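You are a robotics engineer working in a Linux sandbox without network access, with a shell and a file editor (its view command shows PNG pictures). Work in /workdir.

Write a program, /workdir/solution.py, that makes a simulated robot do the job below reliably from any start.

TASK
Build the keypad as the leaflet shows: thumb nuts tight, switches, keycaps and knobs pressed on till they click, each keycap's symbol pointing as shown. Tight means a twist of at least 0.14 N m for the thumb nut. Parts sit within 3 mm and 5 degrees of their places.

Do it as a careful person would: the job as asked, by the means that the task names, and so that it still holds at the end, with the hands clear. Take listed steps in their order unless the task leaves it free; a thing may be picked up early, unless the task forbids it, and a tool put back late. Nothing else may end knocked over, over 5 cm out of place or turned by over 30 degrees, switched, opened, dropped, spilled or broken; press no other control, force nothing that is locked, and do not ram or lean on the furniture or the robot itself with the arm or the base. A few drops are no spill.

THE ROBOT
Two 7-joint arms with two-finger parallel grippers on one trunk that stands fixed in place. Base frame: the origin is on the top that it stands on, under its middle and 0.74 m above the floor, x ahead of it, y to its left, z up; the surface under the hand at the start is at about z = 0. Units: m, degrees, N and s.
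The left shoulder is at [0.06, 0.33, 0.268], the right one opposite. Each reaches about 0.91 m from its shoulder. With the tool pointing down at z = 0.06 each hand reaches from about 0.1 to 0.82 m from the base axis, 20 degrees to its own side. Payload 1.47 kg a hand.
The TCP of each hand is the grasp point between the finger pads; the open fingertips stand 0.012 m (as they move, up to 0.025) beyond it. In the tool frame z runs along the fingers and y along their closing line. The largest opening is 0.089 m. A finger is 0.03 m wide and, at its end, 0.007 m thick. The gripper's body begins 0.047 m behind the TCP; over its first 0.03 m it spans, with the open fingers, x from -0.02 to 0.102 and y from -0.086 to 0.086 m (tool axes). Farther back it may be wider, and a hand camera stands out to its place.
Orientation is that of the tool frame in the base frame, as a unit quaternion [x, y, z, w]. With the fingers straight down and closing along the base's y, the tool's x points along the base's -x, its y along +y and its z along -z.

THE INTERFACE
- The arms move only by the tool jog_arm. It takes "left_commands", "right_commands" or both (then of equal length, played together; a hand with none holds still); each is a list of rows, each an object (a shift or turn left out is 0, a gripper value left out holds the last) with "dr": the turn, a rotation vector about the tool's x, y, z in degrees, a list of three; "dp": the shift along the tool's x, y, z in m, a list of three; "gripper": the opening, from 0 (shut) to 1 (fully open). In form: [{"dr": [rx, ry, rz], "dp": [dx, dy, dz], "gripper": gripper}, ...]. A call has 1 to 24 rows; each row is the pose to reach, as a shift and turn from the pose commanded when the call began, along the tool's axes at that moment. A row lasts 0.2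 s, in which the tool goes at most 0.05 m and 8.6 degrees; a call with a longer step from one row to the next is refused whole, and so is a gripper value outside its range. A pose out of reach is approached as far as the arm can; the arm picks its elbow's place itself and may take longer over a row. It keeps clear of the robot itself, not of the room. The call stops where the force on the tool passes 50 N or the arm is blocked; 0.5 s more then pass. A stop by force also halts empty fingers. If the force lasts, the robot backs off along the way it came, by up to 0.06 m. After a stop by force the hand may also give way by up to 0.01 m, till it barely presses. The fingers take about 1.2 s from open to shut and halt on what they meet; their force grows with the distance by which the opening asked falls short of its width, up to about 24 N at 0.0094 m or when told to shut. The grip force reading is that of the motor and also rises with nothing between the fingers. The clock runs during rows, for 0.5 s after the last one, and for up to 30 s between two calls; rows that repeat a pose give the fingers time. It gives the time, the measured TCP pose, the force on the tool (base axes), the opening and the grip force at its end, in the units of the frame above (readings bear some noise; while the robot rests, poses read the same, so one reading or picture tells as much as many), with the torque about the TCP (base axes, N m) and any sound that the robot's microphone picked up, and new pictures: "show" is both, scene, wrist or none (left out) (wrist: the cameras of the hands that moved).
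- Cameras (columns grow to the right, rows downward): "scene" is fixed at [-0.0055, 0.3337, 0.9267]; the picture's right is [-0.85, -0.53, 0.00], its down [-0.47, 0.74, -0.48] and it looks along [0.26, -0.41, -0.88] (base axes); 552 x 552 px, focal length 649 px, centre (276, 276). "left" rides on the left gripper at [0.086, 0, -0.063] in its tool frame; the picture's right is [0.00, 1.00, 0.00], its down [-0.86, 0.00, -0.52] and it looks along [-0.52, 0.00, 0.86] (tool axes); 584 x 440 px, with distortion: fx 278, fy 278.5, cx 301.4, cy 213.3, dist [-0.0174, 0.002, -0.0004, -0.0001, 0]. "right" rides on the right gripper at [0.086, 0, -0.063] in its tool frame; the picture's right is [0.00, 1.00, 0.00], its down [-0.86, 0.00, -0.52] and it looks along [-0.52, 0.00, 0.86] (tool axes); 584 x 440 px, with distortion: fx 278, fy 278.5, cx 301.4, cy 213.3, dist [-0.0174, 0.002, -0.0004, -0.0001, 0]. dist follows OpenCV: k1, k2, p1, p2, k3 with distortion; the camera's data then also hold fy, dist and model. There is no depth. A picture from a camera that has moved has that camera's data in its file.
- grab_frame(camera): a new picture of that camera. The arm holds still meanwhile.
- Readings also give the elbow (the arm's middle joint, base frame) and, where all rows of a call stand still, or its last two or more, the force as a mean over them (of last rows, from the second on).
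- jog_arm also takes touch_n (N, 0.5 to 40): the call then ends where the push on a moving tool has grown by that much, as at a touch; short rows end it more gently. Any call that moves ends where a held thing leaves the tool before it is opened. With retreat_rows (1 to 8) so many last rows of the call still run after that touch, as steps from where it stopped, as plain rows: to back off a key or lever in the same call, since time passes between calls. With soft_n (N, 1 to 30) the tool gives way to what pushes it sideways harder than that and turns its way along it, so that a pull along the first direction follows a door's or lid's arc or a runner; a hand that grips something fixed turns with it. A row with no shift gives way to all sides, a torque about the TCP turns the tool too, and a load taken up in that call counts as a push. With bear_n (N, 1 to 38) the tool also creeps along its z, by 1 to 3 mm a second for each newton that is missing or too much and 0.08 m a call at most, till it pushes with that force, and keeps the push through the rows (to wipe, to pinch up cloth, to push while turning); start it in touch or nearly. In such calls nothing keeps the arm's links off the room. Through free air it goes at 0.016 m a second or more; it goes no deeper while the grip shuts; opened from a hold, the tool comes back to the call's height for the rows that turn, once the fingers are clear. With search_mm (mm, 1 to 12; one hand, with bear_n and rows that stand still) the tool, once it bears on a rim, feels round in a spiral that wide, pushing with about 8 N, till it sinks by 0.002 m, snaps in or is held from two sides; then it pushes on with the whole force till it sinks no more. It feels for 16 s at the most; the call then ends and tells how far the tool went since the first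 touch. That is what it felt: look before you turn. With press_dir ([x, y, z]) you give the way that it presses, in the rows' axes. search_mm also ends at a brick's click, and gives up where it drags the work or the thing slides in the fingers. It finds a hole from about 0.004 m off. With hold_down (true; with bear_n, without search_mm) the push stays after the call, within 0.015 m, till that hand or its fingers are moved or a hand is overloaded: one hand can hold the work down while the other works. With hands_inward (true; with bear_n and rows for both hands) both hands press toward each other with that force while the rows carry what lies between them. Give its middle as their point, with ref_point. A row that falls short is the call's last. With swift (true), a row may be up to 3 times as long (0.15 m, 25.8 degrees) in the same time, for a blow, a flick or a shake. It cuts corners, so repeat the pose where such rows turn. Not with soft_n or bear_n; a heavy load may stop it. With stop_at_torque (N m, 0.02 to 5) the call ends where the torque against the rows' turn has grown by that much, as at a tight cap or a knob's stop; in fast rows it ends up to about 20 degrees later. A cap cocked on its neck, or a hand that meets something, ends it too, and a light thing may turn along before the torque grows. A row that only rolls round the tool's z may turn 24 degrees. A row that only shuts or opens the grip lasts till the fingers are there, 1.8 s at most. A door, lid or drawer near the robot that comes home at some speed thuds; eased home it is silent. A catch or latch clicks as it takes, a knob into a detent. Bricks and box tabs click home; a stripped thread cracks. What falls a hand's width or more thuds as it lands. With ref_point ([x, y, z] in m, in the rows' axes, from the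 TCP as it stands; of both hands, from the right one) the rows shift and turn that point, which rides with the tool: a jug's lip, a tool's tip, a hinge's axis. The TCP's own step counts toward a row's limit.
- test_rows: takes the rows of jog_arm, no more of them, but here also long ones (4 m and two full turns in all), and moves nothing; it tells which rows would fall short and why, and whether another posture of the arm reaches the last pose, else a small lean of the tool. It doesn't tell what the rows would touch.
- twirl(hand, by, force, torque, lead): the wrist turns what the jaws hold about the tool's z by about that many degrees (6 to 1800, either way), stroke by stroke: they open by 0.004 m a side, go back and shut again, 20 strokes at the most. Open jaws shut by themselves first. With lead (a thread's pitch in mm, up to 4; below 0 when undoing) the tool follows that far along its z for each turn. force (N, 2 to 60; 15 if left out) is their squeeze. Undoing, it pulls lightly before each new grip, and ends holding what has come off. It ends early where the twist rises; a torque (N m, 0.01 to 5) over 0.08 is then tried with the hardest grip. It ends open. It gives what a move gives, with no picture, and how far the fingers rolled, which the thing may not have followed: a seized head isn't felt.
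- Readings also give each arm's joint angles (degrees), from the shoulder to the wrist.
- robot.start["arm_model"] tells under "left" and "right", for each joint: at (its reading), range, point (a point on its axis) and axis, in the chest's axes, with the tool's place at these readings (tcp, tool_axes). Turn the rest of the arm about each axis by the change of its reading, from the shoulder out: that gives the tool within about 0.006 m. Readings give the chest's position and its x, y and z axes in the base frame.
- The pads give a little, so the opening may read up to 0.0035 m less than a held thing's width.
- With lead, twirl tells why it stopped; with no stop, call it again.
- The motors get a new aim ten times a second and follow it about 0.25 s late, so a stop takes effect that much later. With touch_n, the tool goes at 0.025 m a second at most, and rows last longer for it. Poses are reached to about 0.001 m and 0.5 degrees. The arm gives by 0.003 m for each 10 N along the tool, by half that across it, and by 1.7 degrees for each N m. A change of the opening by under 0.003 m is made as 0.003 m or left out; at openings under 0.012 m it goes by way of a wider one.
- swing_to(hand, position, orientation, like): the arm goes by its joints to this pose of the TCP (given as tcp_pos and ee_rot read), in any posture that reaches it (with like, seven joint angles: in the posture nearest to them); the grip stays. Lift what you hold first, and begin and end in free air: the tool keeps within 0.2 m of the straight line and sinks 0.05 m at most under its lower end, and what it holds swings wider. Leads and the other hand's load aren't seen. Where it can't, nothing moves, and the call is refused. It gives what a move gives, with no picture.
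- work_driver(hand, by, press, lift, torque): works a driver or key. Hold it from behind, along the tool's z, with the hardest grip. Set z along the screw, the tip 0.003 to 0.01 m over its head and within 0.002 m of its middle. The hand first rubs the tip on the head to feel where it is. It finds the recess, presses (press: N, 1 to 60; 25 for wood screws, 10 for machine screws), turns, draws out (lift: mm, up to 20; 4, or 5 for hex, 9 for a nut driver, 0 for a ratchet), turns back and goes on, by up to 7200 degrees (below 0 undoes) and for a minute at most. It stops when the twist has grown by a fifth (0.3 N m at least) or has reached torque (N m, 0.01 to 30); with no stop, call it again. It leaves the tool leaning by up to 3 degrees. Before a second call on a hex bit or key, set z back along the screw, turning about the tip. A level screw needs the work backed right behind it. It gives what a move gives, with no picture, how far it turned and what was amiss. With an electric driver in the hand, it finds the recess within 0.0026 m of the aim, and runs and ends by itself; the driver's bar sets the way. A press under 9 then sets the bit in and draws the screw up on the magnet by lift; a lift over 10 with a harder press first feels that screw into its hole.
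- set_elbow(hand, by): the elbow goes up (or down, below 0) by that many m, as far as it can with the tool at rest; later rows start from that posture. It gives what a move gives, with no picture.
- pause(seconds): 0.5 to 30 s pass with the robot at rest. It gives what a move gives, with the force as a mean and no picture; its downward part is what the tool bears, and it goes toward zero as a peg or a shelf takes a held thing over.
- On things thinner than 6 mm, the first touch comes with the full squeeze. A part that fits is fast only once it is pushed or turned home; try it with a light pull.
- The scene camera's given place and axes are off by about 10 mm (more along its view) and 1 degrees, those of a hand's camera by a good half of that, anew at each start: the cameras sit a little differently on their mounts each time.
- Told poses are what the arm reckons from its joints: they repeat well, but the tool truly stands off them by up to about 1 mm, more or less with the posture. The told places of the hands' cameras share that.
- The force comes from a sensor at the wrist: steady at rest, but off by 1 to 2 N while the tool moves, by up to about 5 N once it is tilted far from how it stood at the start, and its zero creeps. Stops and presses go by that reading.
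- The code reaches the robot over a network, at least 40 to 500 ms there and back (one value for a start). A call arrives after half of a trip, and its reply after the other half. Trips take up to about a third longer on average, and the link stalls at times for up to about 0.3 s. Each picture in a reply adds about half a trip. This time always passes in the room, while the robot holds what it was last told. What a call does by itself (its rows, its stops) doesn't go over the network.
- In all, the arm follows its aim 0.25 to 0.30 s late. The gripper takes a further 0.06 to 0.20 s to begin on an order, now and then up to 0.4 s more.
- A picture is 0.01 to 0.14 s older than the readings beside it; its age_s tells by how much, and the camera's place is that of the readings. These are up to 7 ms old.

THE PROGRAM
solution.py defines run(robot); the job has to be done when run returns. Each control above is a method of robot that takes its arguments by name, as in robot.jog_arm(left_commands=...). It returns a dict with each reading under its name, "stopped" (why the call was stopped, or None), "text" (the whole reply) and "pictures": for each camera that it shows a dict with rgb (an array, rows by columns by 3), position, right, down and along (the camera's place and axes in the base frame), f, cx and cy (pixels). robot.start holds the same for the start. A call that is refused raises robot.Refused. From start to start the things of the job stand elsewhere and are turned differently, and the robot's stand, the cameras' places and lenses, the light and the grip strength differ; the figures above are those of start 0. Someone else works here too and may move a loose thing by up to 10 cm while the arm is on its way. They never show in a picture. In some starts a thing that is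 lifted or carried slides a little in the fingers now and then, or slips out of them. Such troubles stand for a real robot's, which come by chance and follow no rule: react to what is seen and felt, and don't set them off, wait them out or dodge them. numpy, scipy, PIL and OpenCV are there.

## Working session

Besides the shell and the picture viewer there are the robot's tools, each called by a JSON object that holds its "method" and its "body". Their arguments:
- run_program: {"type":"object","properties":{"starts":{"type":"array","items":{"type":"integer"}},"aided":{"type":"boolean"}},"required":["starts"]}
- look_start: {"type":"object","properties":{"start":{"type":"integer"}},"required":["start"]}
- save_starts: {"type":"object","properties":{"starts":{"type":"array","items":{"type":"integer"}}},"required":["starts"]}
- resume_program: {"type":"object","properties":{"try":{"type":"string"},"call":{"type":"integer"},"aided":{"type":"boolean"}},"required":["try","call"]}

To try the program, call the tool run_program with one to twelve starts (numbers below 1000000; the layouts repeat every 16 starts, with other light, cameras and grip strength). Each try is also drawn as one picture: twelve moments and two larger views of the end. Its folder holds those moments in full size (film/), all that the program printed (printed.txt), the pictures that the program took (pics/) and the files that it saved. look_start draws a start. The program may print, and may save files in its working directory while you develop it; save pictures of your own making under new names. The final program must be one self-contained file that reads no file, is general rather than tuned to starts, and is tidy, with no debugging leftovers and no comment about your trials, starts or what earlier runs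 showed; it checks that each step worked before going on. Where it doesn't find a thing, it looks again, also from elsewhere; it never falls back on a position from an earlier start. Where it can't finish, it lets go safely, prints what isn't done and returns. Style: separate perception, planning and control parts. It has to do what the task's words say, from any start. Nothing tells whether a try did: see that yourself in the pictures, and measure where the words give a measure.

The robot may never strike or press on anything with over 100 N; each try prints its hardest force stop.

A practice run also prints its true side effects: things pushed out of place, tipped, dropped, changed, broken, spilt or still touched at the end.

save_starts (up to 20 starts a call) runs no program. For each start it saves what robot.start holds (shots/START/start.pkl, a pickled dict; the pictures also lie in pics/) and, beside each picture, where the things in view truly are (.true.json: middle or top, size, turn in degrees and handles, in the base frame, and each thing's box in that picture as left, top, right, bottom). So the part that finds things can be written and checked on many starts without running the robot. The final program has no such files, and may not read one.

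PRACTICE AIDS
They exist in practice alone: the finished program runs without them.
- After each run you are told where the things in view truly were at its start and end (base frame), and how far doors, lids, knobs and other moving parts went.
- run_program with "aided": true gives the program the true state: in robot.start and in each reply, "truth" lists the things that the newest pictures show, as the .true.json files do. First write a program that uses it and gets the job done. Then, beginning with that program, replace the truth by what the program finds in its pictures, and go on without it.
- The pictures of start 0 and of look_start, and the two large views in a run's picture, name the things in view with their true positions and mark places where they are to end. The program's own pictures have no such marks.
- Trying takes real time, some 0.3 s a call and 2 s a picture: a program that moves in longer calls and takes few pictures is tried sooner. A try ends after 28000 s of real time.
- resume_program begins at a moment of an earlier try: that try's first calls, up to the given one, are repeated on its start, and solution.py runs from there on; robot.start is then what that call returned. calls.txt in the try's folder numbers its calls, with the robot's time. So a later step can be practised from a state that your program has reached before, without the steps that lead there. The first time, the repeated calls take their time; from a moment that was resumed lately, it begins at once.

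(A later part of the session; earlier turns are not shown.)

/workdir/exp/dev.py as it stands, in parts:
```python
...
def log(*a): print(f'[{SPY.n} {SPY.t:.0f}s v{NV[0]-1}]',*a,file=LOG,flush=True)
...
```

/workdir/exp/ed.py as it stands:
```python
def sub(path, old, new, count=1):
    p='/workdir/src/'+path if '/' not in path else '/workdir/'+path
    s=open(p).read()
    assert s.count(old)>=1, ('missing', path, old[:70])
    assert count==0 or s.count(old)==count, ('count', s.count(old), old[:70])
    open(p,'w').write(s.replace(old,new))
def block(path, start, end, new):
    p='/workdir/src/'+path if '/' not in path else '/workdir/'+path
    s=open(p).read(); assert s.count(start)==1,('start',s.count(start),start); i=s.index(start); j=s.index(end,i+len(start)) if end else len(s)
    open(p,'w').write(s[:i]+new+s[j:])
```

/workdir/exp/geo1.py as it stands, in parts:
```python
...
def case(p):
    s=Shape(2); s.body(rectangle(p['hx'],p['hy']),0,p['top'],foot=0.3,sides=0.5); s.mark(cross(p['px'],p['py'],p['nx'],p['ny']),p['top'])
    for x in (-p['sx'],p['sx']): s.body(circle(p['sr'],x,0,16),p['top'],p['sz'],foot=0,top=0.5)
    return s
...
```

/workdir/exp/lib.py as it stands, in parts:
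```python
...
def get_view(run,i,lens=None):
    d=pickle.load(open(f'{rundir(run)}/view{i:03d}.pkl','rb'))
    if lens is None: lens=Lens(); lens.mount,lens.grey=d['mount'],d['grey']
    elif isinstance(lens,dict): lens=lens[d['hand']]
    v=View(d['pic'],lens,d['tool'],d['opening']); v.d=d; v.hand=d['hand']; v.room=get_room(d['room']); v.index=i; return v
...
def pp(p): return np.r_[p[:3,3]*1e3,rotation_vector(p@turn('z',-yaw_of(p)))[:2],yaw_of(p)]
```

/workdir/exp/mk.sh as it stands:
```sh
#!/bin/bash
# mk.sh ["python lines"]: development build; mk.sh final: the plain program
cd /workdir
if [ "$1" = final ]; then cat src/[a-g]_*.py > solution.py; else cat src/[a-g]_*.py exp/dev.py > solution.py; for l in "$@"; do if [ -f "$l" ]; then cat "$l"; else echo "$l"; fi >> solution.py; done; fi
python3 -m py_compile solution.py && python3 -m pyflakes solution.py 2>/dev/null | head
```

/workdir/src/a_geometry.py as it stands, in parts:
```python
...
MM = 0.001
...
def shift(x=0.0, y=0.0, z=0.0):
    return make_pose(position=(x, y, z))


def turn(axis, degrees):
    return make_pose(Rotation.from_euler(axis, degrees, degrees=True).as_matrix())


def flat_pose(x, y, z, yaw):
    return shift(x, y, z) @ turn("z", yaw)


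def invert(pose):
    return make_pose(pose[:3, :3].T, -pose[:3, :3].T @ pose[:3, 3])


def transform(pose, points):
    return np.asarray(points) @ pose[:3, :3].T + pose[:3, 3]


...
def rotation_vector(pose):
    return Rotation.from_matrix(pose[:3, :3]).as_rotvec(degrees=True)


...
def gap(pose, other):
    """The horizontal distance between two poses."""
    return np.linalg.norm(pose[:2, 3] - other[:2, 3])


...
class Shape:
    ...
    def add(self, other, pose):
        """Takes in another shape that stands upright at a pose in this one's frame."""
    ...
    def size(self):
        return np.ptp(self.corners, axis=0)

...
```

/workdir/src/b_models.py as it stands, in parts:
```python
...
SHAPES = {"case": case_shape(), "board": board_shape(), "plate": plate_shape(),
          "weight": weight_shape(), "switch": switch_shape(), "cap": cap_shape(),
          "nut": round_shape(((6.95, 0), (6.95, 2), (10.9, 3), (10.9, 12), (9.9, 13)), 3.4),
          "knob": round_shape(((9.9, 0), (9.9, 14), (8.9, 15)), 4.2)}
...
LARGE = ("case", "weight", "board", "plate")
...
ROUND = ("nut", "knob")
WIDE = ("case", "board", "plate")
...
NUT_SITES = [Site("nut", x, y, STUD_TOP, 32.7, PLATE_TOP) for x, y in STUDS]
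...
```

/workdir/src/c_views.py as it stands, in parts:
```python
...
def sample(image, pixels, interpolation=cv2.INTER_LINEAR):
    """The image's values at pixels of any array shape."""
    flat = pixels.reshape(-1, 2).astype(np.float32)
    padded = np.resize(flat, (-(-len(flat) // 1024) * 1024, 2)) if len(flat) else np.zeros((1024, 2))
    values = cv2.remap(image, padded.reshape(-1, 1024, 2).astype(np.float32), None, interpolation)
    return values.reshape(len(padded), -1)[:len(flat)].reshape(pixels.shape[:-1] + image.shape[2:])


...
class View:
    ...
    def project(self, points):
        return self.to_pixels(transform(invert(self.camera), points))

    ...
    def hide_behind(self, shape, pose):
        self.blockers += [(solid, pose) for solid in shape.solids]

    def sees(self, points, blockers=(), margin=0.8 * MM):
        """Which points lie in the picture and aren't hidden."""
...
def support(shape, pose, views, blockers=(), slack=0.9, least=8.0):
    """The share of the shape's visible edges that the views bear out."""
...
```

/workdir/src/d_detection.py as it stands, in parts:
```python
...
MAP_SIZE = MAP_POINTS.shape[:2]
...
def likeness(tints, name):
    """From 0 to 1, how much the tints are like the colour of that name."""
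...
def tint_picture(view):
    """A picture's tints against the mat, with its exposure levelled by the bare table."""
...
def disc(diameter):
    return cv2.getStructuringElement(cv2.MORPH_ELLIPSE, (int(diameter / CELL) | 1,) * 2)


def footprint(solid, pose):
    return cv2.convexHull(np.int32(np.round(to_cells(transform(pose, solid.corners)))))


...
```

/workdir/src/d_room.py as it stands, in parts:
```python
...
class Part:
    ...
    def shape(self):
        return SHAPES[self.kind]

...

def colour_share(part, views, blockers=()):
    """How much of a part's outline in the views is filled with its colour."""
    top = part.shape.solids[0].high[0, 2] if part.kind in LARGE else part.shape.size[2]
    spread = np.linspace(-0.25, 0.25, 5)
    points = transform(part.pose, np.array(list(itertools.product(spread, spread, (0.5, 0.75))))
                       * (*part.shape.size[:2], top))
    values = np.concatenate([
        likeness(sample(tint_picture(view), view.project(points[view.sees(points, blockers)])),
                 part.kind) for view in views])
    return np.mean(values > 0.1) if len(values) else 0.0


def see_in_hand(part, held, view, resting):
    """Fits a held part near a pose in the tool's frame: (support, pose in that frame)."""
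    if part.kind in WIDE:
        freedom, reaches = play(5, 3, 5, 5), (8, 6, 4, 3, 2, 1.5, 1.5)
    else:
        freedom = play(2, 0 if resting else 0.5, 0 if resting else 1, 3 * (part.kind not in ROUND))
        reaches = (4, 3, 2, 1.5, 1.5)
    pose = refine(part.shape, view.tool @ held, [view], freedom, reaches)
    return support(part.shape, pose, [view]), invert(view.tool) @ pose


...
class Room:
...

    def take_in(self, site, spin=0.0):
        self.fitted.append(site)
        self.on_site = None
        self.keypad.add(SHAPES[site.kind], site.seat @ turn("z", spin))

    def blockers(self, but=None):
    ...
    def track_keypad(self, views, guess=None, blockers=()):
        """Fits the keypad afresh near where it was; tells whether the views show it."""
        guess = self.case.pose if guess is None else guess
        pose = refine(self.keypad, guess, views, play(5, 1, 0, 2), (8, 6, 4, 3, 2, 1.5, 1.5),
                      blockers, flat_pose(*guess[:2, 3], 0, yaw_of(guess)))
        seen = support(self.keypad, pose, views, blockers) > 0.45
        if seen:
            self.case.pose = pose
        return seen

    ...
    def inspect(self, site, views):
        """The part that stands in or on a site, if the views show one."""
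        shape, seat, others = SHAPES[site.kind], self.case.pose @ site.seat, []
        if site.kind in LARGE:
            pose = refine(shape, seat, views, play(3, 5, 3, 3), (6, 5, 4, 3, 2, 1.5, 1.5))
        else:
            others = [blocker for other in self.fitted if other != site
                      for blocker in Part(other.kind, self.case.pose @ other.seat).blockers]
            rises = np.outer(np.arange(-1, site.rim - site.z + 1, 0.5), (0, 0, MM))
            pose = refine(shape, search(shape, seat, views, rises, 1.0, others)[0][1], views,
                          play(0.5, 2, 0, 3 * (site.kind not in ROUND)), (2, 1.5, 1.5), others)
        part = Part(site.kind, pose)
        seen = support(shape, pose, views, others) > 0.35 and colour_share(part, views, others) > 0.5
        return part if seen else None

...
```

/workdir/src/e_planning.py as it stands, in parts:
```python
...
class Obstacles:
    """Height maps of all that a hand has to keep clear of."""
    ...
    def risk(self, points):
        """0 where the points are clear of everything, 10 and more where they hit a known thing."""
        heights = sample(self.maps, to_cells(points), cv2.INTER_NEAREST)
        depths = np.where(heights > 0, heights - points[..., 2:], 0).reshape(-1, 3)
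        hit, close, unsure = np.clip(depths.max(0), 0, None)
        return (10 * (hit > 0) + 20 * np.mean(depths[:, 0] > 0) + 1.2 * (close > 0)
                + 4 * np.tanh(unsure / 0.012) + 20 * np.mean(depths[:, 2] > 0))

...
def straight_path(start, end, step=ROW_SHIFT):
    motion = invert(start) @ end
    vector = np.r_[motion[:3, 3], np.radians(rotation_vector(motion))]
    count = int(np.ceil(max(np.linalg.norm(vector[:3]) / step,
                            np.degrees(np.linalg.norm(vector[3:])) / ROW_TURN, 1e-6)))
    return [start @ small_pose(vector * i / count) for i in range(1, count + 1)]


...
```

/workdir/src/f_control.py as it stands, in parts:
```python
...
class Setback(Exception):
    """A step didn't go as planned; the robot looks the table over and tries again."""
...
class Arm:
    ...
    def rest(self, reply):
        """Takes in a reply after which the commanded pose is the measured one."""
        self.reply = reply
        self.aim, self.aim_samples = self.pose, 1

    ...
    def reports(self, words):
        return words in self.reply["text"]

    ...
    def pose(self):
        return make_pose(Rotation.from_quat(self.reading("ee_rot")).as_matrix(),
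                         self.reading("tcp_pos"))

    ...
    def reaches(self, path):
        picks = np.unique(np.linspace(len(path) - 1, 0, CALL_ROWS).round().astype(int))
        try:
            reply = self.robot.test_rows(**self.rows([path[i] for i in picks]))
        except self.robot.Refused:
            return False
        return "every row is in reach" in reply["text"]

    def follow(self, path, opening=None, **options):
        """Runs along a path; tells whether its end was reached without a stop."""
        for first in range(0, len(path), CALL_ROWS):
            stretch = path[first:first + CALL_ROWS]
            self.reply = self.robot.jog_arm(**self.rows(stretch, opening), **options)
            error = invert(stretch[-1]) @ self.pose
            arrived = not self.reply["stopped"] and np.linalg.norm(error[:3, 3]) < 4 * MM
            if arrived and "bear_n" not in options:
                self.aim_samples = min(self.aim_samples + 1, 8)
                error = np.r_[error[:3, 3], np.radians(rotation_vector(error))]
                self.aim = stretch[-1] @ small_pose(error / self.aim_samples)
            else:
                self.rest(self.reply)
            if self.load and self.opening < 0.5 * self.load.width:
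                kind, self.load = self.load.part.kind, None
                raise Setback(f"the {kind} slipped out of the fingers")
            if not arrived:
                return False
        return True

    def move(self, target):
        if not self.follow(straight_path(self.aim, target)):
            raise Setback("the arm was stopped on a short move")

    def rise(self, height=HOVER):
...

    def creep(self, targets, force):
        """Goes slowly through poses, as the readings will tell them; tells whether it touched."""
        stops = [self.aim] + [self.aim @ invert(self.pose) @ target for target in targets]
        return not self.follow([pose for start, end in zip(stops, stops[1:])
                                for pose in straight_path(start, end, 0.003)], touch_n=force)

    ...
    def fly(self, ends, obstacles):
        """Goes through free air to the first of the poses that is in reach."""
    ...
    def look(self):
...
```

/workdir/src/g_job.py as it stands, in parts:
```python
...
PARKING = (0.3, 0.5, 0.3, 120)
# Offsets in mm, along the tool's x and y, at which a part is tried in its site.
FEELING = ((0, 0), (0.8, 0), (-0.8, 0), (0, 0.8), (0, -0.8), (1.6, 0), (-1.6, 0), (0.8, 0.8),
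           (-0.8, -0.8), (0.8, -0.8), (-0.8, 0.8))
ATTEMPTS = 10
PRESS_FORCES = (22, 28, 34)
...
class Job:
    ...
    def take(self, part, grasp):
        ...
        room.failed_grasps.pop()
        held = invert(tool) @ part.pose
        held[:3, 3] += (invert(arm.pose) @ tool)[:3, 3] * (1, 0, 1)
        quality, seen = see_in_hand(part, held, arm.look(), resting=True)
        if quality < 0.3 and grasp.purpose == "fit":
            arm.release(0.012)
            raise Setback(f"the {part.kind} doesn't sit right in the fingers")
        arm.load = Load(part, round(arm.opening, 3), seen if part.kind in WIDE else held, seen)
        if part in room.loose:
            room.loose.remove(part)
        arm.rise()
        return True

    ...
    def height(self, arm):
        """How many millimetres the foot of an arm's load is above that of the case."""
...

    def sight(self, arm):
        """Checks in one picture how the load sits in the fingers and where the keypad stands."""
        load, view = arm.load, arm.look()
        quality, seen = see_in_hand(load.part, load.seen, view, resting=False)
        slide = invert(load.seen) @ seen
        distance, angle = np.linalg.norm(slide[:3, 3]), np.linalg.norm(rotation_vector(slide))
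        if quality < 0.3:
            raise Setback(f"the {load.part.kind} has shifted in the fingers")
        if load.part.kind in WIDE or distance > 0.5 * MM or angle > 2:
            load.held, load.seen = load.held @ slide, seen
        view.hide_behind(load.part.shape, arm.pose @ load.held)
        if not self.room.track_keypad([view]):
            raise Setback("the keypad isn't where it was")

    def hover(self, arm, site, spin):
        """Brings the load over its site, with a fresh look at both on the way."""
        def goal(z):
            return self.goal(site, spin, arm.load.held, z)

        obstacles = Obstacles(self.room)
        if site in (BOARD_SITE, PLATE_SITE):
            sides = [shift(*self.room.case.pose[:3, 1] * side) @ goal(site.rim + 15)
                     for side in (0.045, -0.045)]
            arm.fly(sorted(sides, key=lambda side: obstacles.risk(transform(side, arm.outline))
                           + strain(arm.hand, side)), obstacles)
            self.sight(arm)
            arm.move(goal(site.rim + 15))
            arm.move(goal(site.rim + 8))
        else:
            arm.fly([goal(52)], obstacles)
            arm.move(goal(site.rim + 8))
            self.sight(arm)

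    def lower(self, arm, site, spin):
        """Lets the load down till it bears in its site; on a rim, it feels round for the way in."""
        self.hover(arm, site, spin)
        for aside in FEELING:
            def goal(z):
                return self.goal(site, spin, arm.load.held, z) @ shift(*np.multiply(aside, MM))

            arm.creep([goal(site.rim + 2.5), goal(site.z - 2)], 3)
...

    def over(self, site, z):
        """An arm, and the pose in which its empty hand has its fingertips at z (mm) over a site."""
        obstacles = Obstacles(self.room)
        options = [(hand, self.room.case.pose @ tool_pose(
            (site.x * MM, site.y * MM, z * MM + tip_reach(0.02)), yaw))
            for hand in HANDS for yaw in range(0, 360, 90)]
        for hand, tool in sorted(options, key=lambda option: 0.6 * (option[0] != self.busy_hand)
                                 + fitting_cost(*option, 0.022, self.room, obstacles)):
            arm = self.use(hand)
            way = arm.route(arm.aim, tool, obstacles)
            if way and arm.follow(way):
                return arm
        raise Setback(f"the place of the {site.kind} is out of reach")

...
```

```bash
cd /workdir
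cat > exp/e1.py <<'EOF'
from ed import *
block('d_room.py','def colour_share','def see_in_hand','''def colour_share(part, views, blockers=()):
    """How much of a part's body shows its colour in the views, leaving glare out."""
    spread = np.linspace(-0.35, 0.35, 6)
    top = part.shape.solids[0].high[0, 2] if part.kind in LARGE else part.shape.size[2]
    points = transform(part.pose, np.array(list(itertools.product(spread, spread, (0.3, 0.7))))
                       * (*part.shape.size[:2], top))
    values = []
    for view in views:
        pixels = view.project(points[view.sees(points, blockers)])
        pixels = pixels[sample(view.rgb, pixels).max(-1, initial=0) < 245]
        values += list(likeness(sample(tint_picture(view), pixels), part.kind) > 0.1)
    return np.mean(values) if values else 1.0


''')
sub('d_room.py','colour_share(part, views, others) > 0.5','colour_share(part, views, others) > 0.25')
sub('d_room.py','views, blockers) > 0.45','views, blockers) > 0.36')
sub('d_room.py','''    def take_in(self, site, spin=0.0):
        self.fitted.append(site)
        self.on_site = None
        self.keypad.add(SHAPES[site.kind], site.seat @ turn("z", spin))
''','''    def take_in(self, site):
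        self.fitted.append(site)
        self.on_site = None
        self.keypad.add(SHAPES[site.kind], site.seat)

    def take_away(self, part):
        """Notes that a part is lifted; if it was propped up, the prop is still there."""
        if part in self.loose:
            self.loose.remove(part)
        prop = transform(part.pose, part.shape.solids[0].low)[:, 2].max()
        if part.kind in LARGE and prop > 5 * MM:
            area = cv2.fillConvexPoly(np.zeros(MAP_SIZE, np.float32),
                                      footprint(part.shape, part.pose), float(prop))
            self.clutter = np.maximum(self.clutter, cv2.dilate(area, disc(0.03)))
''')
sub('g_job.py','''        if part in room.loose:
            room.loose.remove(part)
''','''        room.take_away(part)
''')
sub('f_control.py','''            else:
                self.rest(self.reply)
            if self.load and self.opening < 0.5 * self.load.width:
''','''            elif self.reports("lies on the row's line"):
                nearest = min(stretch, key=lambda pose: abs(pose[2, 3] - self.pose[2, 3]))
                self.aim = shift(z=self.pose[2, 3] - nearest[2, 3]) @ nearest
            else:
                self.rest(self.reply)
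            if self.load and (self.reports("left the tool") or self.opening < 0.5 * self.load.width):
''')
sub('f_control.py','self.aim, self.aim_samples = self.pose, 1','self.aim, self.aim_samples = self.pose, 3')
sub('f_control.py','''        """Goes slowly through poses, as the readings will tell them; tells whether it touched."""
        stops = [self.aim] + [self.aim @ invert(self.pose) @ target for target in targets]
''','''        """Goes slowly through poses, ending downward; tells whether it touched something."""
        stops = [self.aim, *targets]
''')
block('g_job.py','    def sight(self','    def over(self','''    def sight(self, arm):
        """Checks how the load sits in the fingers; gives the view, for what lies behind it."""
        load, view = arm.load, arm.look()
        quality, seen = see_in_hand(load.part, load.seen, view, resting=False)
        slide = invert(load.seen) @ seen
        distance, angle = np.linalg.norm(slide[:3, 3]), np.linalg.norm(rotation_vector(slide))
        if quality < 0.3:
            raise Setback(f"the {load.part.kind} has shifted in the fingers")
        if load.part.kind in WIDE or distance > 0.5 * MM or angle > 2:
            load.held, load.seen = load.held @ slide, seen
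        view.hide_behind(load.part.shape, arm.pose @ load.held)
        return view

    def hover(self, arm, site, spin):
        """Brings the load over its site, with a fresh look at both on the way.

        A wide load hides the keypad, so the camera looks past it from either side.
        """
        def goal(z, aside=0.0):
            return shift(*aside * self.room.case.pose[:3, 1]) @ self.goal(site, spin, arm.load.held, z)

        obstacles = Obstacles(self.room)
        if site.kind in WIDE:
            sides = sorted((goal(site.rim + 15, aside) for aside in (0.045, -0.045)),
                           key=lambda side: gap(side, arm.aim))
            safe = [side for side in sides if obstacles.risk(transform(side, arm.outline)) < 3]
            first = arm.fly(safe + [goal(site.rim + 15)], obstacles)
            views = [self.sight(arm)]
            if len(safe) == 2 and first is safe[0] and arm.reaches(straight_path(first, safe[1])):
                arm.move(safe[1])
                views.append(self.sight(arm))
            arm.move(goal(site.rim + 15))
        else:
            arm.fly([goal(52)], obstacles)
            arm.move(goal(site.rim + 8))
            views = [self.sight(arm)]
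        if not self.room.track_keypad(views):
            raise Setback("the keypad isn't where it was")

    def lower(self, arm, site, spin):
        """Lets the load down till it bears in its site; on a rim, it feels round for the way in."""
        self.hover(arm, site, spin)
        for x, y, yaw in WIDE_FEELING if site.kind in WIDE else FEELING:
            def goal(z):
                return self.goal(site, spin, arm.load.held, z) @ flat_pose(x * MM, y * MM, 0, yaw)

            arm.creep([goal(site.rim + 2.5), goal(site.z - 2)], 3)
            if self.height(arm) > site.rim + 2.5:
                raise Setback(f"something lies in the way of the {site.kind}")
            if self.height(arm) > site.entered:
                arm.creep([goal(site.z - 2)], 7)
            if self.height(arm) <= site.entered:
                return
            arm.rise((site.rim + 3 - self.height(arm)) * MM)
        raise Setback(f"the {site.kind} doesn't find its way in")

''')
block('g_job.py','# Offsets in mm','ATTEMPTS','''# Offsets at which a part is tried in its site: mm along the tool's x and y, degrees about its z.
FEELING = [(x, y, 0) for x, y in ((0, 0), (0.8, 0), (-0.8, 0), (0, 0.8), (0, -0.8), (1.6, 0),
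                                  (-1.6, 0), (0.8, 0.8), (-0.8, -0.8), (0.8, -0.8), (-0.8, 0.8))]
WIDE_FEELING = [(0, 0, 0), (0, 0.6, -0.4), (0, -0.6, 0.4), (1, 0, 0), (-1, 0, 0), (0, 0.6, 0.4),
                (0, -0.6, -0.4), (0, 1.2, -0.8), (0, -1.2, 0.8)]
''')
EOF
cd exp && python3 e1.py && cd .. && exp/mk.sh && cat > exp/t11.py <<'EOF'
from lib import *
for i in (51,68,85,102):
    v=get_view('022_start10',i); room=v.room; room.track_keypad([v]); p=room.inspect(NUT_SITES[0],[v]); print(p and (pp(invert(room.case.pose@NUT_SITES[0].seat)@p.pose),colour_share(p,[v])))
EOF
cd exp && python3 t11.py
```

```text
(array([ 0.35, -0.07,  3.81, -0.  ,  0.  , -0.  ]), np.float64(0.9090909090909091))
(array([ 0.34, -0.21,  3.75,  0.  ,  0.  , -0.  ]), np.float64(0.8695652173913043))
(array([ 0.33, -0.11,  3.8 , -0.  ,  0.  , -0.  ]), np.float64(0.9090909090909091))
(array([ 0.2 , -0.23,  3.48, -0.  ,  0.  , -0.  ]), np.float64(0.2777777777777778))
```

```bash
cd /workdir && cat > exp/e2.py <<'EOF'
from ed import *
sub('d_room.py','''        seen = support(shape, pose, views, others) > 0.35 and colour_share(part, views, others) > 0.25
        return part if seen else None
''','''        coloured = site.kind in ROUND or colour_share(part, views, others) > 0.25
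        return part if coloured and support(shape, pose, views, others) > 0.35 else None
''')
EOF
cd exp && python3 e2.py && cd .. && exp/mk.sh "ATTEMPTS=3"
```

```text
(no output)
```

{"method": "run_program", "body": {"starts": [10,1,2], "aided": true}}

```text
start 10: the program ran to its end; ended at 601 s after 402 calls; force stops 0; side effects: none; picture: runs/024_start10/film.png
truly, at the start (base frame, m): keypad case middle [0.304, -0.13, 0.017], turned -89.0 degrees; brass weight middle [0.341, 0.097, 0.005], turned 5.0 degrees; circuit board middle [0.161, 0.061, 0.01], turned -126.0 degrees; switch plate middle [0.435, -0.205, 0.016], turned -90.0 degrees; thumb nut middle [0.219, -0.315, 0.007], turned -77.0 degrees; thumb nut middle [0.197, -0.084, 0.007], turned -128.0 degrees; key switch middle [0.306, -0.304, 0.008], turned -48.0 degrees; key switch middle [0.374, -0.072, 0.008], turned -44.0 degrees; key switch middle [0.264, 0.062, 0.008], turned -88.0 degrees; key switch middle [0.29, 0.018, 0.008], turned -114.0 degrees; key switch middle [0.104, 0.198, 0.008], turned 161.0 degrees; key switch middle [0.267, 0.152, 0.008], turned 1.0 degrees; red keycap middle [0.433, -0.404, 0.006], turned 35.0 degrees; green keycap middle [0.145, -0.195, 0.006], turned 129.0 degrees; yellow keycap middle [0.358, -0.34, 0.006], turned -61.0 degrees; white keycap middle [0.199, -0.406, 0.006], turned 21.0 degrees
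truly, at the end (base frame, m): keypad case middle [0.304, -0.128, 0.017], turned -89.0 degrees; circuit board middle [0.304, -0.128, 0.03], turned -90.0 degrees; switch plate middle [0.304, -0.127, 0.025], turned -89.0 degrees; thumb nut middle [0.219, -0.315, 0.007], turned -77.0 degrees; thumb nut middle [0.303, -0.044, 0.034], turned 132.0 degrees; key switch middle [0.306, -0.304, 0.008], turned -48.0 degrees; key switch middle [0.374, -0.072, 0.008], turned -44.0 degrees; key switch middle [0.264, 0.062, 0.008], turned -88.0 degrees; key switch middle [0.29, 0.018, 0.008], turned -114.0 degrees; key switch middle [0.104, 0.198, 0.008], turned 161.0 degrees; key switch middle [0.267, 0.152, 0.008], turned 1.0 degrees; red keycap middle [0.433, -0.404, 0.006], turned 35.0 degrees; green keycap middle [0.145, -0.195, 0.006], turned 129.0 degrees; yellow keycap middle [0.358, -0.34, 0.006], turned -61.0 degrees; white keycap middle [0.199, -0.406, 0.006], turned 21.0 degrees; blue keycap middle [0.107, -0.061, 0.006], turned 154.0 degrees
Trying again, as the arm was stopped on a short move.
Trying again, as the arm was stopped on a short move.
Trying again, as the arm was stopped on a short move.
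Not done: a thumb nut, tightening the thumb nuts, a switch, a switch, a switch, a switch, a switch, a switch, a red keycap, a green keycap, a yellow keycap, a white keycap, a blue keycap, a purple keycap, a knob, a knob

start 1: the program ran to its end; ended at 699 s after 479 calls; force stops 0; side effects: none; picture: runs/024_start1/film.png
truly, at the start (base frame, m): keypad case middle [0.349, -0.055, 0.017], turned -90.0 degrees; brass weight middle [0.136, 0.133, 0.005], turned 129.0 degrees; circuit board middle [0.35, 0.186, 0.01], turned 32.0 degrees; switch plate middle [0.452, -0.149, 0.016], turned -91.0 degrees; thumb nut middle [0.171, -0.182, 0.007], turned -31.0 degrees; thumb nut middle [0.115, -0.184, 0.007], turned 94.0 degrees; key switch middle [0.209, -0.004, 0.008], turned 88.0 degrees; key switch middle [0.085, -0.001, 0.008], turned 20.0 degrees; key switch middle [0.089, 0.206, 0.008], turned 60.0 degrees; key switch middle [0.122, -0.139, 0.008], turned -74.0 degrees; key switch middle [0.162, 0.023, 0.008], turned 57.0 degrees; key switch middle [0.206, 0.093, 0.008], turned -30.0 degrees; red keycap middle [0.074, -0.185, 0.006], turned 25.0 degrees; green keycap middle [0.236, 0.054, 0.006], turned 71.0 degrees; yellow keycap middle [0.354, -0.345, 0.006], turned 15.0 degrees; white keycap middle [0.205, -0.055, 0.006], turned 165.0 degrees
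truly, at the end (base frame, m): keypad case middle [0.349, -0.054, 0.017], turned -90.0 degrees; circuit board middle [0.35, -0.054, 0.03], turned -90.0 degrees; switch plate middle [0.35, -0.054, 0.025], turned -90.0 degrees; thumb nut middle [0.349, 0.03, 0.034], turned -36.0 degrees; thumb nut middle [0.115, -0.184, 0.007], turned 94.0 degrees; key switch middle [0.209, -0.004, 0.008], turned 88.0 degrees; key switch middle [0.085, -0.001, 0.008], turned 20.0 degrees; key switch middle [0.089, 0.206, 0.008], turned 60.0 degrees; key switch middle [0.122, -0.139, 0.008], turned -74.0 degrees; key switch middle [0.162, 0.023, 0.008], turned 57.0 degrees; key switch middle [0.206, 0.093, 0.008], turned -30.0 degrees; red keycap middle [0.074, -0.185, 0.006], turned 25.0 degrees; green keycap middle [0.236, 0.054, 0.006], turned 71.0 degrees; yellow keycap middle [0.354, -0.345, 0.006], turned 15.0 degrees; white keycap middle [0.205, -0.055, 0.006], turned 165.0 degrees; blue keycap middle [0.242, -0.233, 0.006], turned 148.0 degrees
Trying again, as the board slipped out of the fingers.
Trying again, as the arm was stopped on a short move.
Trying again, as the arm was stopped on its way.
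Trying again, as the arm was stopped on a short move.
Not done: a thumb nut, tightening the thumb nuts, a switch, a switch, a switch, a switch, a switch, a switch, a red keycap, a green keycap, a yellow keycap, a white keycap, a blue keycap, a purple keycap, a knob, a knob

start 2: the program ran to its end; ended at 433 s after 257 calls; force stops 0; side effects: none; picture: runs/024_start2/film.png
truly, at the start (base frame, m): keypad case middle [0.283, -0.031, 0.017], turned -88.0 degrees; brass weight middle [0.391, 0.22, 0.005], turned 35.0 degrees; circuit board middle [0.439, -0.032, 0.023], turned 107.0 degrees; switch plate middle [0.46, -0.198, 0.016], turned -86.0 degrees; thumb nut middle [0.251, -0.272, 0.007], turned 58.0 degrees; thumb nut middle [0.13, -0.222, 0.007], turned -114.0 degrees; key switch middle [0.193, 0.232, 0.008], turned 176.0 degrees; key switch middle [0.126, 0.212, 0.008], turned -13.0 degrees; key switch middle [0.264, 0.314, 0.008], turned 53.0 degrees; key switch middle [0.222, 0.039, 0.008], turned -99.0 degrees; key switch middle [0.125, -0.034, 0.008], turned -94.0 degrees; key switch middle [0.344, 0.052, 0.008], turned 179.0 degrees; red keycap middle [0.144, -0.095, 0.006], turned -6.0 degrees; green keycap middle [0.237, -0.323, 0.006], turned 56.0 degrees; yellow keycap middle [0.289, -0.201, 0.006], turned -13.0 degrees; white keycap middle [0.288, -0.338, 0.006], turned -77.0 degrees
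truly, at the end (base frame, m): keypad case middle [0.283, -0.031, 0.017], turned -88.0 degrees; brass weight middle [0.283, -0.031, 0.015], turned -88.0 degrees; circuit board middle [0.439, -0.032, 0.023], turned 107.0 degrees; switch plate middle [0.46, -0.198, 0.016], turned -86.0 degrees; thumb nut middle [0.251, -0.272, 0.007], turned 58.0 degrees; thumb nut middle [0.13, -0.222, 0.007], turned -114.0 degrees; key switch middle [0.193, 0.232, 0.008], turned 176.0 degrees; key switch middle [0.126, 0.212, 0.008], turned -13.0 degrees; key switch middle [0.264, 0.314, 0.008], turned 53.0 degrees; key switch middle [0.222, 0.039, 0.008], turned -99.0 degrees; key switch middle [0.125, -0.034, 0.008], turned -94.0 degrees; key switch middle [0.344, 0.052, 0.008], turned 179.0 degrees; red keycap middle [0.144, -0.095, 0.006], turned -6.0 degrees; green keycap middle [0.237, -0.323, 0.006], turned 56.0 degrees; yellow keycap middle [0.289, -0.201, 0.006], turned -13.0 degrees; white keycap middle [0.288, -0.338, 0.006], turned -77.0 degrees
Trying again, as something is in the way of the fingers at the weight.
Trying again, as the weight didn't lie flat in its place.
Trying again, as the weight isn't where it was.
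Not done: the weight, the board, the plate, a look at what the large parts hid, a thumb nut, a thumb nut, tightening the thumb nuts, a switch, a switch, a switch, a switch, a switch, a switch, a red keycap, a green keycap, a yellow keycap, a white keycap, a blue keycap, a purple keycap, a knob, a knob
```

```bash
cd /workdir; cat > exp/lg.sh <<'EOF'
#!/bin/bash
# lg.sh run from-pattern [lines]: compact log
f=/workdir/runs/$1/log.txt; n=$(grep -n -m1 -- "${2:-STEP 0}" $f | cut -d: -f1)
tail -n +$n $f | head -${3:-60} | sed -E "s/stopped in row ([0-9]+) \((left|right) hand\): /r\1 /; s/\{'touch_n': ([0-9.]+)\}/t\1/; s/jog_a //; s/ +/ /g; s/\[ /[/g; s/ \]/]/g; s/ \[\]$//; s/ J \[.*//; s/-?0\. /0 /g" | cut -c1-${4:-200}
EOF
chmod +x exp/lg.sh; exp/lg.sh 024_start10 "STEP 5" 34; echo; exp/lg.sh 024_start2 "STEP 1" 50
```

```text
[179 201s v48] STEP 5 start_nut ('nut', -84, 0) call 179
[182 235s v48] swing l {} z 219.9 F [-0.5, -0.3, 0.6] w 88.7
[183 235s v48] CHOOSE nut [196.99 -83.48 -1.02 0.] left fit cost 0.0 head 90 wrist 162 tilt 0 open 36 spin 90
[187 242s v49] closer nut True sup 0.70 d [-0.11 0.5 0.95 0 0 -0.] z -0.1 col 0.97 true d[0.12 -1.02 0.57] yaw -128.0 tilt 0
[190 244s v50] closer nut True sup 0.76 d [-0.01 -0.11 -0.03 0 0 -0.] z -0.1 col 0.72 true d[0.13 -0.91 0.6] yaw -128.0 tilt 0
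[191 247s v50] l t4 z 29.0 F [-0.3, -0.2, 0.3] w 36.0
[193 248s v51] inhand nut rest sup 0.85 d(tool) [0.11 -0.05 0.] [0 0 0.] true d[-0.38 -0.77 0.6] yaw -127.0 tilt 0
[198 252s v52] inhand nut air sup 0.87 d(tool) [-0.16 0.07 -0.15] [-0.29 -1. 0.] true d[-0.34 -0.33 0.45] yaw -127.0 tilt 0
[198 252s v52] track True sup 0.92 d [-0.18 0.19 0.06 0.09] z -0.8
[199 254s v52] l t3 z 60.2 F [-0.3, -0.1, 0.7] w 22.0 part [-83.69 -0.14 31.83 0.08 -0.08 89.87] ['r6 touch']
[200 314s v52] twirl l {'by': 900.0, 'torque': 0.2} z 58.4 F [-0.6, -0.1, 0.4] w 34.1 ['fingers rolled: 900.0', 'strokes: 7']
[205 318s v53] track True sup 0.88 d [-0.52 0.04 0.32 -0.31] z -0.5
[205 318s v53] inspect nut [0.77 -0.48 3.02 0 0 -0.] sup 0.80 col 0.25 true d[-0.09 -0.24 -0.] yaw 53.0 tilt 0
[207 321s v53] l t4 z 58.0 F [-0.6, 0.0, 0.6] w 31.3
[208 383s v53] twirl l {'by': 1000.0, 'torque': 0.2} z 57.5 F [-0.6, 0.1, 0.5] w 34.1 ['fingers rolled: 1000.0', 'strokes: 7']
[213 388s v54] track True sup 0.85 d [-0.88 -0.56 -0.12 0.06] z -0.6
[213 388s v54] inspect nut [0.61 -0.42 0.58 0 0 0.] sup 0.79 col 0.78 true d[0.51 -0.27 0.57] yaw 132.0 tilt 0
[213 388s v54] STEP 6 start_nut ('nut', 84, 0) call 213
[217 394s v54] short right hand would fall short: (row 9: joint 2, 4 at its end (1 is at the shoulder); short by 0.038 m and 0.0 degrees; another postu
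[218 394s v54] short right hand would fall short: (row 9: joint 2, 4 at its end (1 is at the shoulder); short by 0.038 m and 0.0 degrees; another postu
[219 394s v54] short right hand would fall short: (row 9: joint 2, 4 at its end (1 is at the shoulder); short by 0.038 m and 0.0 degrees; another postu
[220 394s v54] short right hand would fall short: (row 9: joint 2, 4 at its end (1 is at the shoulder); short by 0.038 m and 0.0 degrees; another postu
[221 394s v54] short right hand would fall short: (row 10: joint 2, 4 at its end (1 is at the shoulder); short by 0.038 m and 0.0 degrees; another post
[222 394s v54] short right hand would fall short: (row 13: joint 2, 4 at its end (1 is at the shoulder); short by 0.038 m and 0.0 degrees; another post
[223 394s v54] short right hand would fall short: (row 10: joint 2, 4 at its end (1 is at the shoulder); short by 0.032 m and 3.0 degrees; another post
[224 394s v54] CHOOSE nut [218.75 -315.1 -0.29 -0.] right fit cost 3.6 head 120 wrist 115 tilt 0 open 36 spin -120
[225 394s v54] short right hand would fall short: (row 15: the arm would meet the robot's body; short by 0.004 m and 1.0 degrees; no clear posture reac
[226 394s v54] short right hand would fall short: (row 16: the arm would meet the robot's body; short by 0.017 m and 7.0 degrees; no clear posture reac
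[227 394s v54] short right hand would fall short: (row 24: joint 4 at its end (1 is at the shoulder); short by 0.012 m and 0.0 degrees; no clear postur
[228 394s v54] short right hand would fall short: (row 24: the arm would meet the robot's body; short by 0.013 m and 0.0 degrees; no clear posture reac
[229 394s v54] short right hand would fall short: (row 16: the arm would meet the robot's body; short by 0.016 m and 7.0 degrees; no clear posture reac
[230 394s v54] short right hand would fall short: (row 16: the arm would meet the robot's body; short by 0.01 m and 4.0 degrees; no clear posture reach
[231 394s v54] short right hand would fall short: (row 24: joint 4 at its end (1 is at the shoulder); short by 0.012 m and 1.0 degrees; no clear postur
[232 394s v54] short right hand would fall short: (row 24: the arm would meet the robot's body; short by 0.013 m and 1.0 degrees; no clear posture reac

[54 78s v15] STEP 1 lay_in ('weight', 0, 0) call 54
[58 108s v15] CHOOSE weight [390.66 220.14 0.46 -145.25] left fit cost 0.6 head -145 wrist 233 tilt 0 open 40 spin 180
[62 115s v16] closer weight True sup 0.79 d [0.72 0.23 -1.85 0 0 0.5] z -1.4 col 1.00 true d[0.8 0.46 2.48] yaw 35.0 tilt 0
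[65 118s v17] closer weight True sup 0.78 d [0.51 0.22 -1.2 0 0 0.09] z -2.6 col 1.00 true d[1.1 0.94 3.69] yaw 35.0 tilt 0
[66 122s v17] l t4 z 26.9 F [0.3, 0.0, 0.1] w 39.7
[68 124s v18] inhand weight rest sup 0.58 d(tool) [-0.78 0.13 -0.] [0 0 -0.11] true d[1.67 1.48 3.69] yaw 35.0 tilt 0
[73 132s v19] inhand weight air sup 0.78 d(tool) [-1.06 0.05 -0.19] [-0.09 -2.07 0.13] true d[-0.11 -3.01 3.19] yaw -88.0 tilt 0
[73 132s v19] track True sup 0.87 d [0.08 0.28 0.06 -0.18] z -0.0
[74 135s v19] l t3 z 48.3 F [0.2, -0.2, -1.6] w 26.1 part [0.1 1.19 18.89 0.37 -0.04 -179.79] ['r5 touch']
[75 137s v19] l t7 z 47.6 F [0.2, -0.1, -1.5] w 26.1 part [0.09 0.79 18.19 0.37 -0.04 -179.79] ['r3 touch']
[77 140s v19] l t3 z 46.8 F [0.2, -0.1, -1.0] w 26.1 part [1.48 0.26 17.39 0.21 -0.04 -179.8] ['r5 touch']
[80 143s v20] inspect weight [0.27 -0.15 0.6 4.23 -3.47 0.24] sup 0.88 col 1.00 true d[0.15 -2.49 6.54] yaw -88.0 tilt 10
[81 143s v20] CHOOSE weight [283.14 -30.74 11.58 -88.15] left move cost 18.3 head 92 wrist 151 tilt 21 open 40 spin 0
[85 148s v21] closer weight True sup 0.94 d [-1.64 0.67 2.23 2.54 -1.85 0.38] z 13.7 col 1.00 true d[-0.12 -4.4 4.4] yaw -88.0 tilt 10
[88 151s v22] closer weight True sup 0.92 d [2.26 0.23 1.51 1.15 -1.31 0.16] z 15.5 col 1.00 true d[-0.17 -2.38 2.68] yaw -88.0 tilt 10
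[89 155s v22] l t4 z 49.7 F [0.2, 0.3, 0.5] w 38.3 ['r7 touch']
[89 155s v22] SETBACK something is in the way of the fingers at the weight
[142 229s v38] inspect weight [3.16 0.19 4.93 0.13 -6.67 0.] sup 0.85 col 1.00 true d[-0.36 0.18 -0.55] yaw -88.0 tilt 7
[142 229s v38] SURVEY 2 cpu 14 views 16 case [283.09 -30.49 0.75 -88.13] missing {} odd [('board', array([438.96, -33.16, 13.69, -5.19, -0.05, 106.7])), ('plate', array([460.56, -198.2 , 14.21, 0 , 0 
[145 248s v38] swing r {} z 220.1 F [0.8, 0.5, 0.9] w 88.7
[149 255s v39] inspect weight [1.81 0.99 5.3 0.15 -10.14 -0.06] sup 0.88 col 1.00 true d[-1.1 -1.42 -0.89] yaw -88.0 tilt 7
[150 255s v39] CHOOSE weight [284.14 -32.26 17.06 -88.19] right move cost 4.9 head -88 wrist 219 tilt 2 open 40 spin 0
[154 261s v40] closer weight True sup 0.97 d [-0.03 0.03 -0.15 0.5 1.5 -0.09] z 16.9 col 1.00 true d[-1.11 -1.32 -0.76] yaw -88.0 tilt 7
[157 264s v41] closer weight True sup 0.98 d [0.55 -0.05 -0.25 -0.4 1.52 0.01] z 16.7 col 1.00 true d[-1.1 -0.64 -0.6] yaw -88.0 tilt 7
[158 267s v41] r t4 z 46.6 F [0.8, 0.1, 0.0] w 40.0
[160 269s v42] inhand weight rest sup 0.89 d(tool) [-0.87 0.21 -0.03] [0 0 0.] true d[-1.07 0.16 -0.6] yaw -88.0 tilt 7
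[165 280s v42] r t2 z 31.5 F [1.1, 0.0, -1.5] w 26.1 part [-36.19 -102.06 0.91 -0.13 -0.2 43.17] ['r9 touch']
[167 284s v42] SET DOWN weight [179.91 2.37 0 0 0 -44.96] 
[167 284s v42] SETBACK the weight didn't lie flat in its place
[220 360s v58] inspect weight none
[220 360s v58] SURVEY 3 cpu 18 views 16 case [283.13 -30.4 0.01 -88.23] missing {} odd [('board', array([439.8 , -33.15, 13.33, -5.12, -0.24, 106.65])), ('plate', array([460.38, -198.38, 13.88, 0.03, 
[223 382s v58] swing l {} z 219.8 F [0.2, -0.1, 0.4] w 88.7
[224 382s v58] CHOOSE weight [180.14 1.47 0.03 135.02] left fit cost 0.1 head 135 wrist 205 tilt 0 open 40 spin 180
[228 390s v59] closer weight True sup 0.88 d [0.02 0.02 0.07 0 0 -0.16] z 0.1 col 1.00 true d[-0.12 -0.47 1.] yaw -45.0 tilt 0
[231 393s v60] closer weight True sup 0.84 d [0.1 -0.03 0.17 0 0 0.04] z 0.3 col 1.00 true d[-0.07 -0.56 0.83] yaw -45.0 tilt 0
[232 396s v60] l t4 z 29.4 F [0.2, -0.5, 0.4] w 40.3
[234 398s v61] inhand weight rest sup 0.80 d(tool) [-0.08 -0.04 0.] [0 0 0.4] true d[-0.15 -0.78 0.83] yaw -45.0 tilt 0
[239 405s v62] inhand weight air sup 0.83 d(tool) [-0.66 -0.29 0.61] [0.25 -0.86 0.02] true d[-0.92 -1.04 1.05] yaw -88.0 tilt 0
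[239 405s v62] track True sup 0.88 d [0.25 0.07 -0.24 -0.03] z -0.2
[240 408s v62] l t3 z 49.2 F [0.1, -0.3, -1.6] w 26.1 part [-0.43 0.03 19.47 0.15 0.14 179.86] ['r5 touch']
[241 409s v62] l t7 z 49.1 F [-0.1, 0.0, -1.7] w 26.1 part [0.16 0.31 19.37 0.15 -0.02 179.86] ['r2 touch']
[243 412s v62] l t3 z 50.3 F [-0.2, -0.8, -0.4] w 26.1 part [1.56 0.67 20.57 0.15 -0.19 179.86] ['r4 touch']
[244 414s v62] l t7 z 48.9 F [0.1, -0.4, -1.4] w 26.1 part [1.54 -0.33 19.17 0.15 -0.02 179.86] ['r3 touch']
[246 417s v62] l t3 z 45.4 F [-0.1, -0.4, -0.7] w 26.1 part [-0.26 0.03 15.67 0.15 -0.19 179.86] ['r6 touch']
[249 420s v63] inspect weight [-2.71 -0.41 -4.96 1.25 2.55 0.] sup 0.90 col 1.00 true d[0.37 -2.88 5.3] yaw -88.0 tilt 0
[250 420s v63] CHOOSE weight [282.71 -27.95 5.81 -88.26] left move cost 20.1 head 92 wrist 149 tilt 21 open 40 spin 0
[254 426s v64] closer weight False sup 0.00 d [0 0 0 0 0 -0.] z 5.8 col 1.00 true d[0.37 -2.88 5.3] yaw -88.0 tilt 0
[254 426s v64] SETBACK the weight isn't where it was
[257 433s v64] END real 350 cpu 62
```

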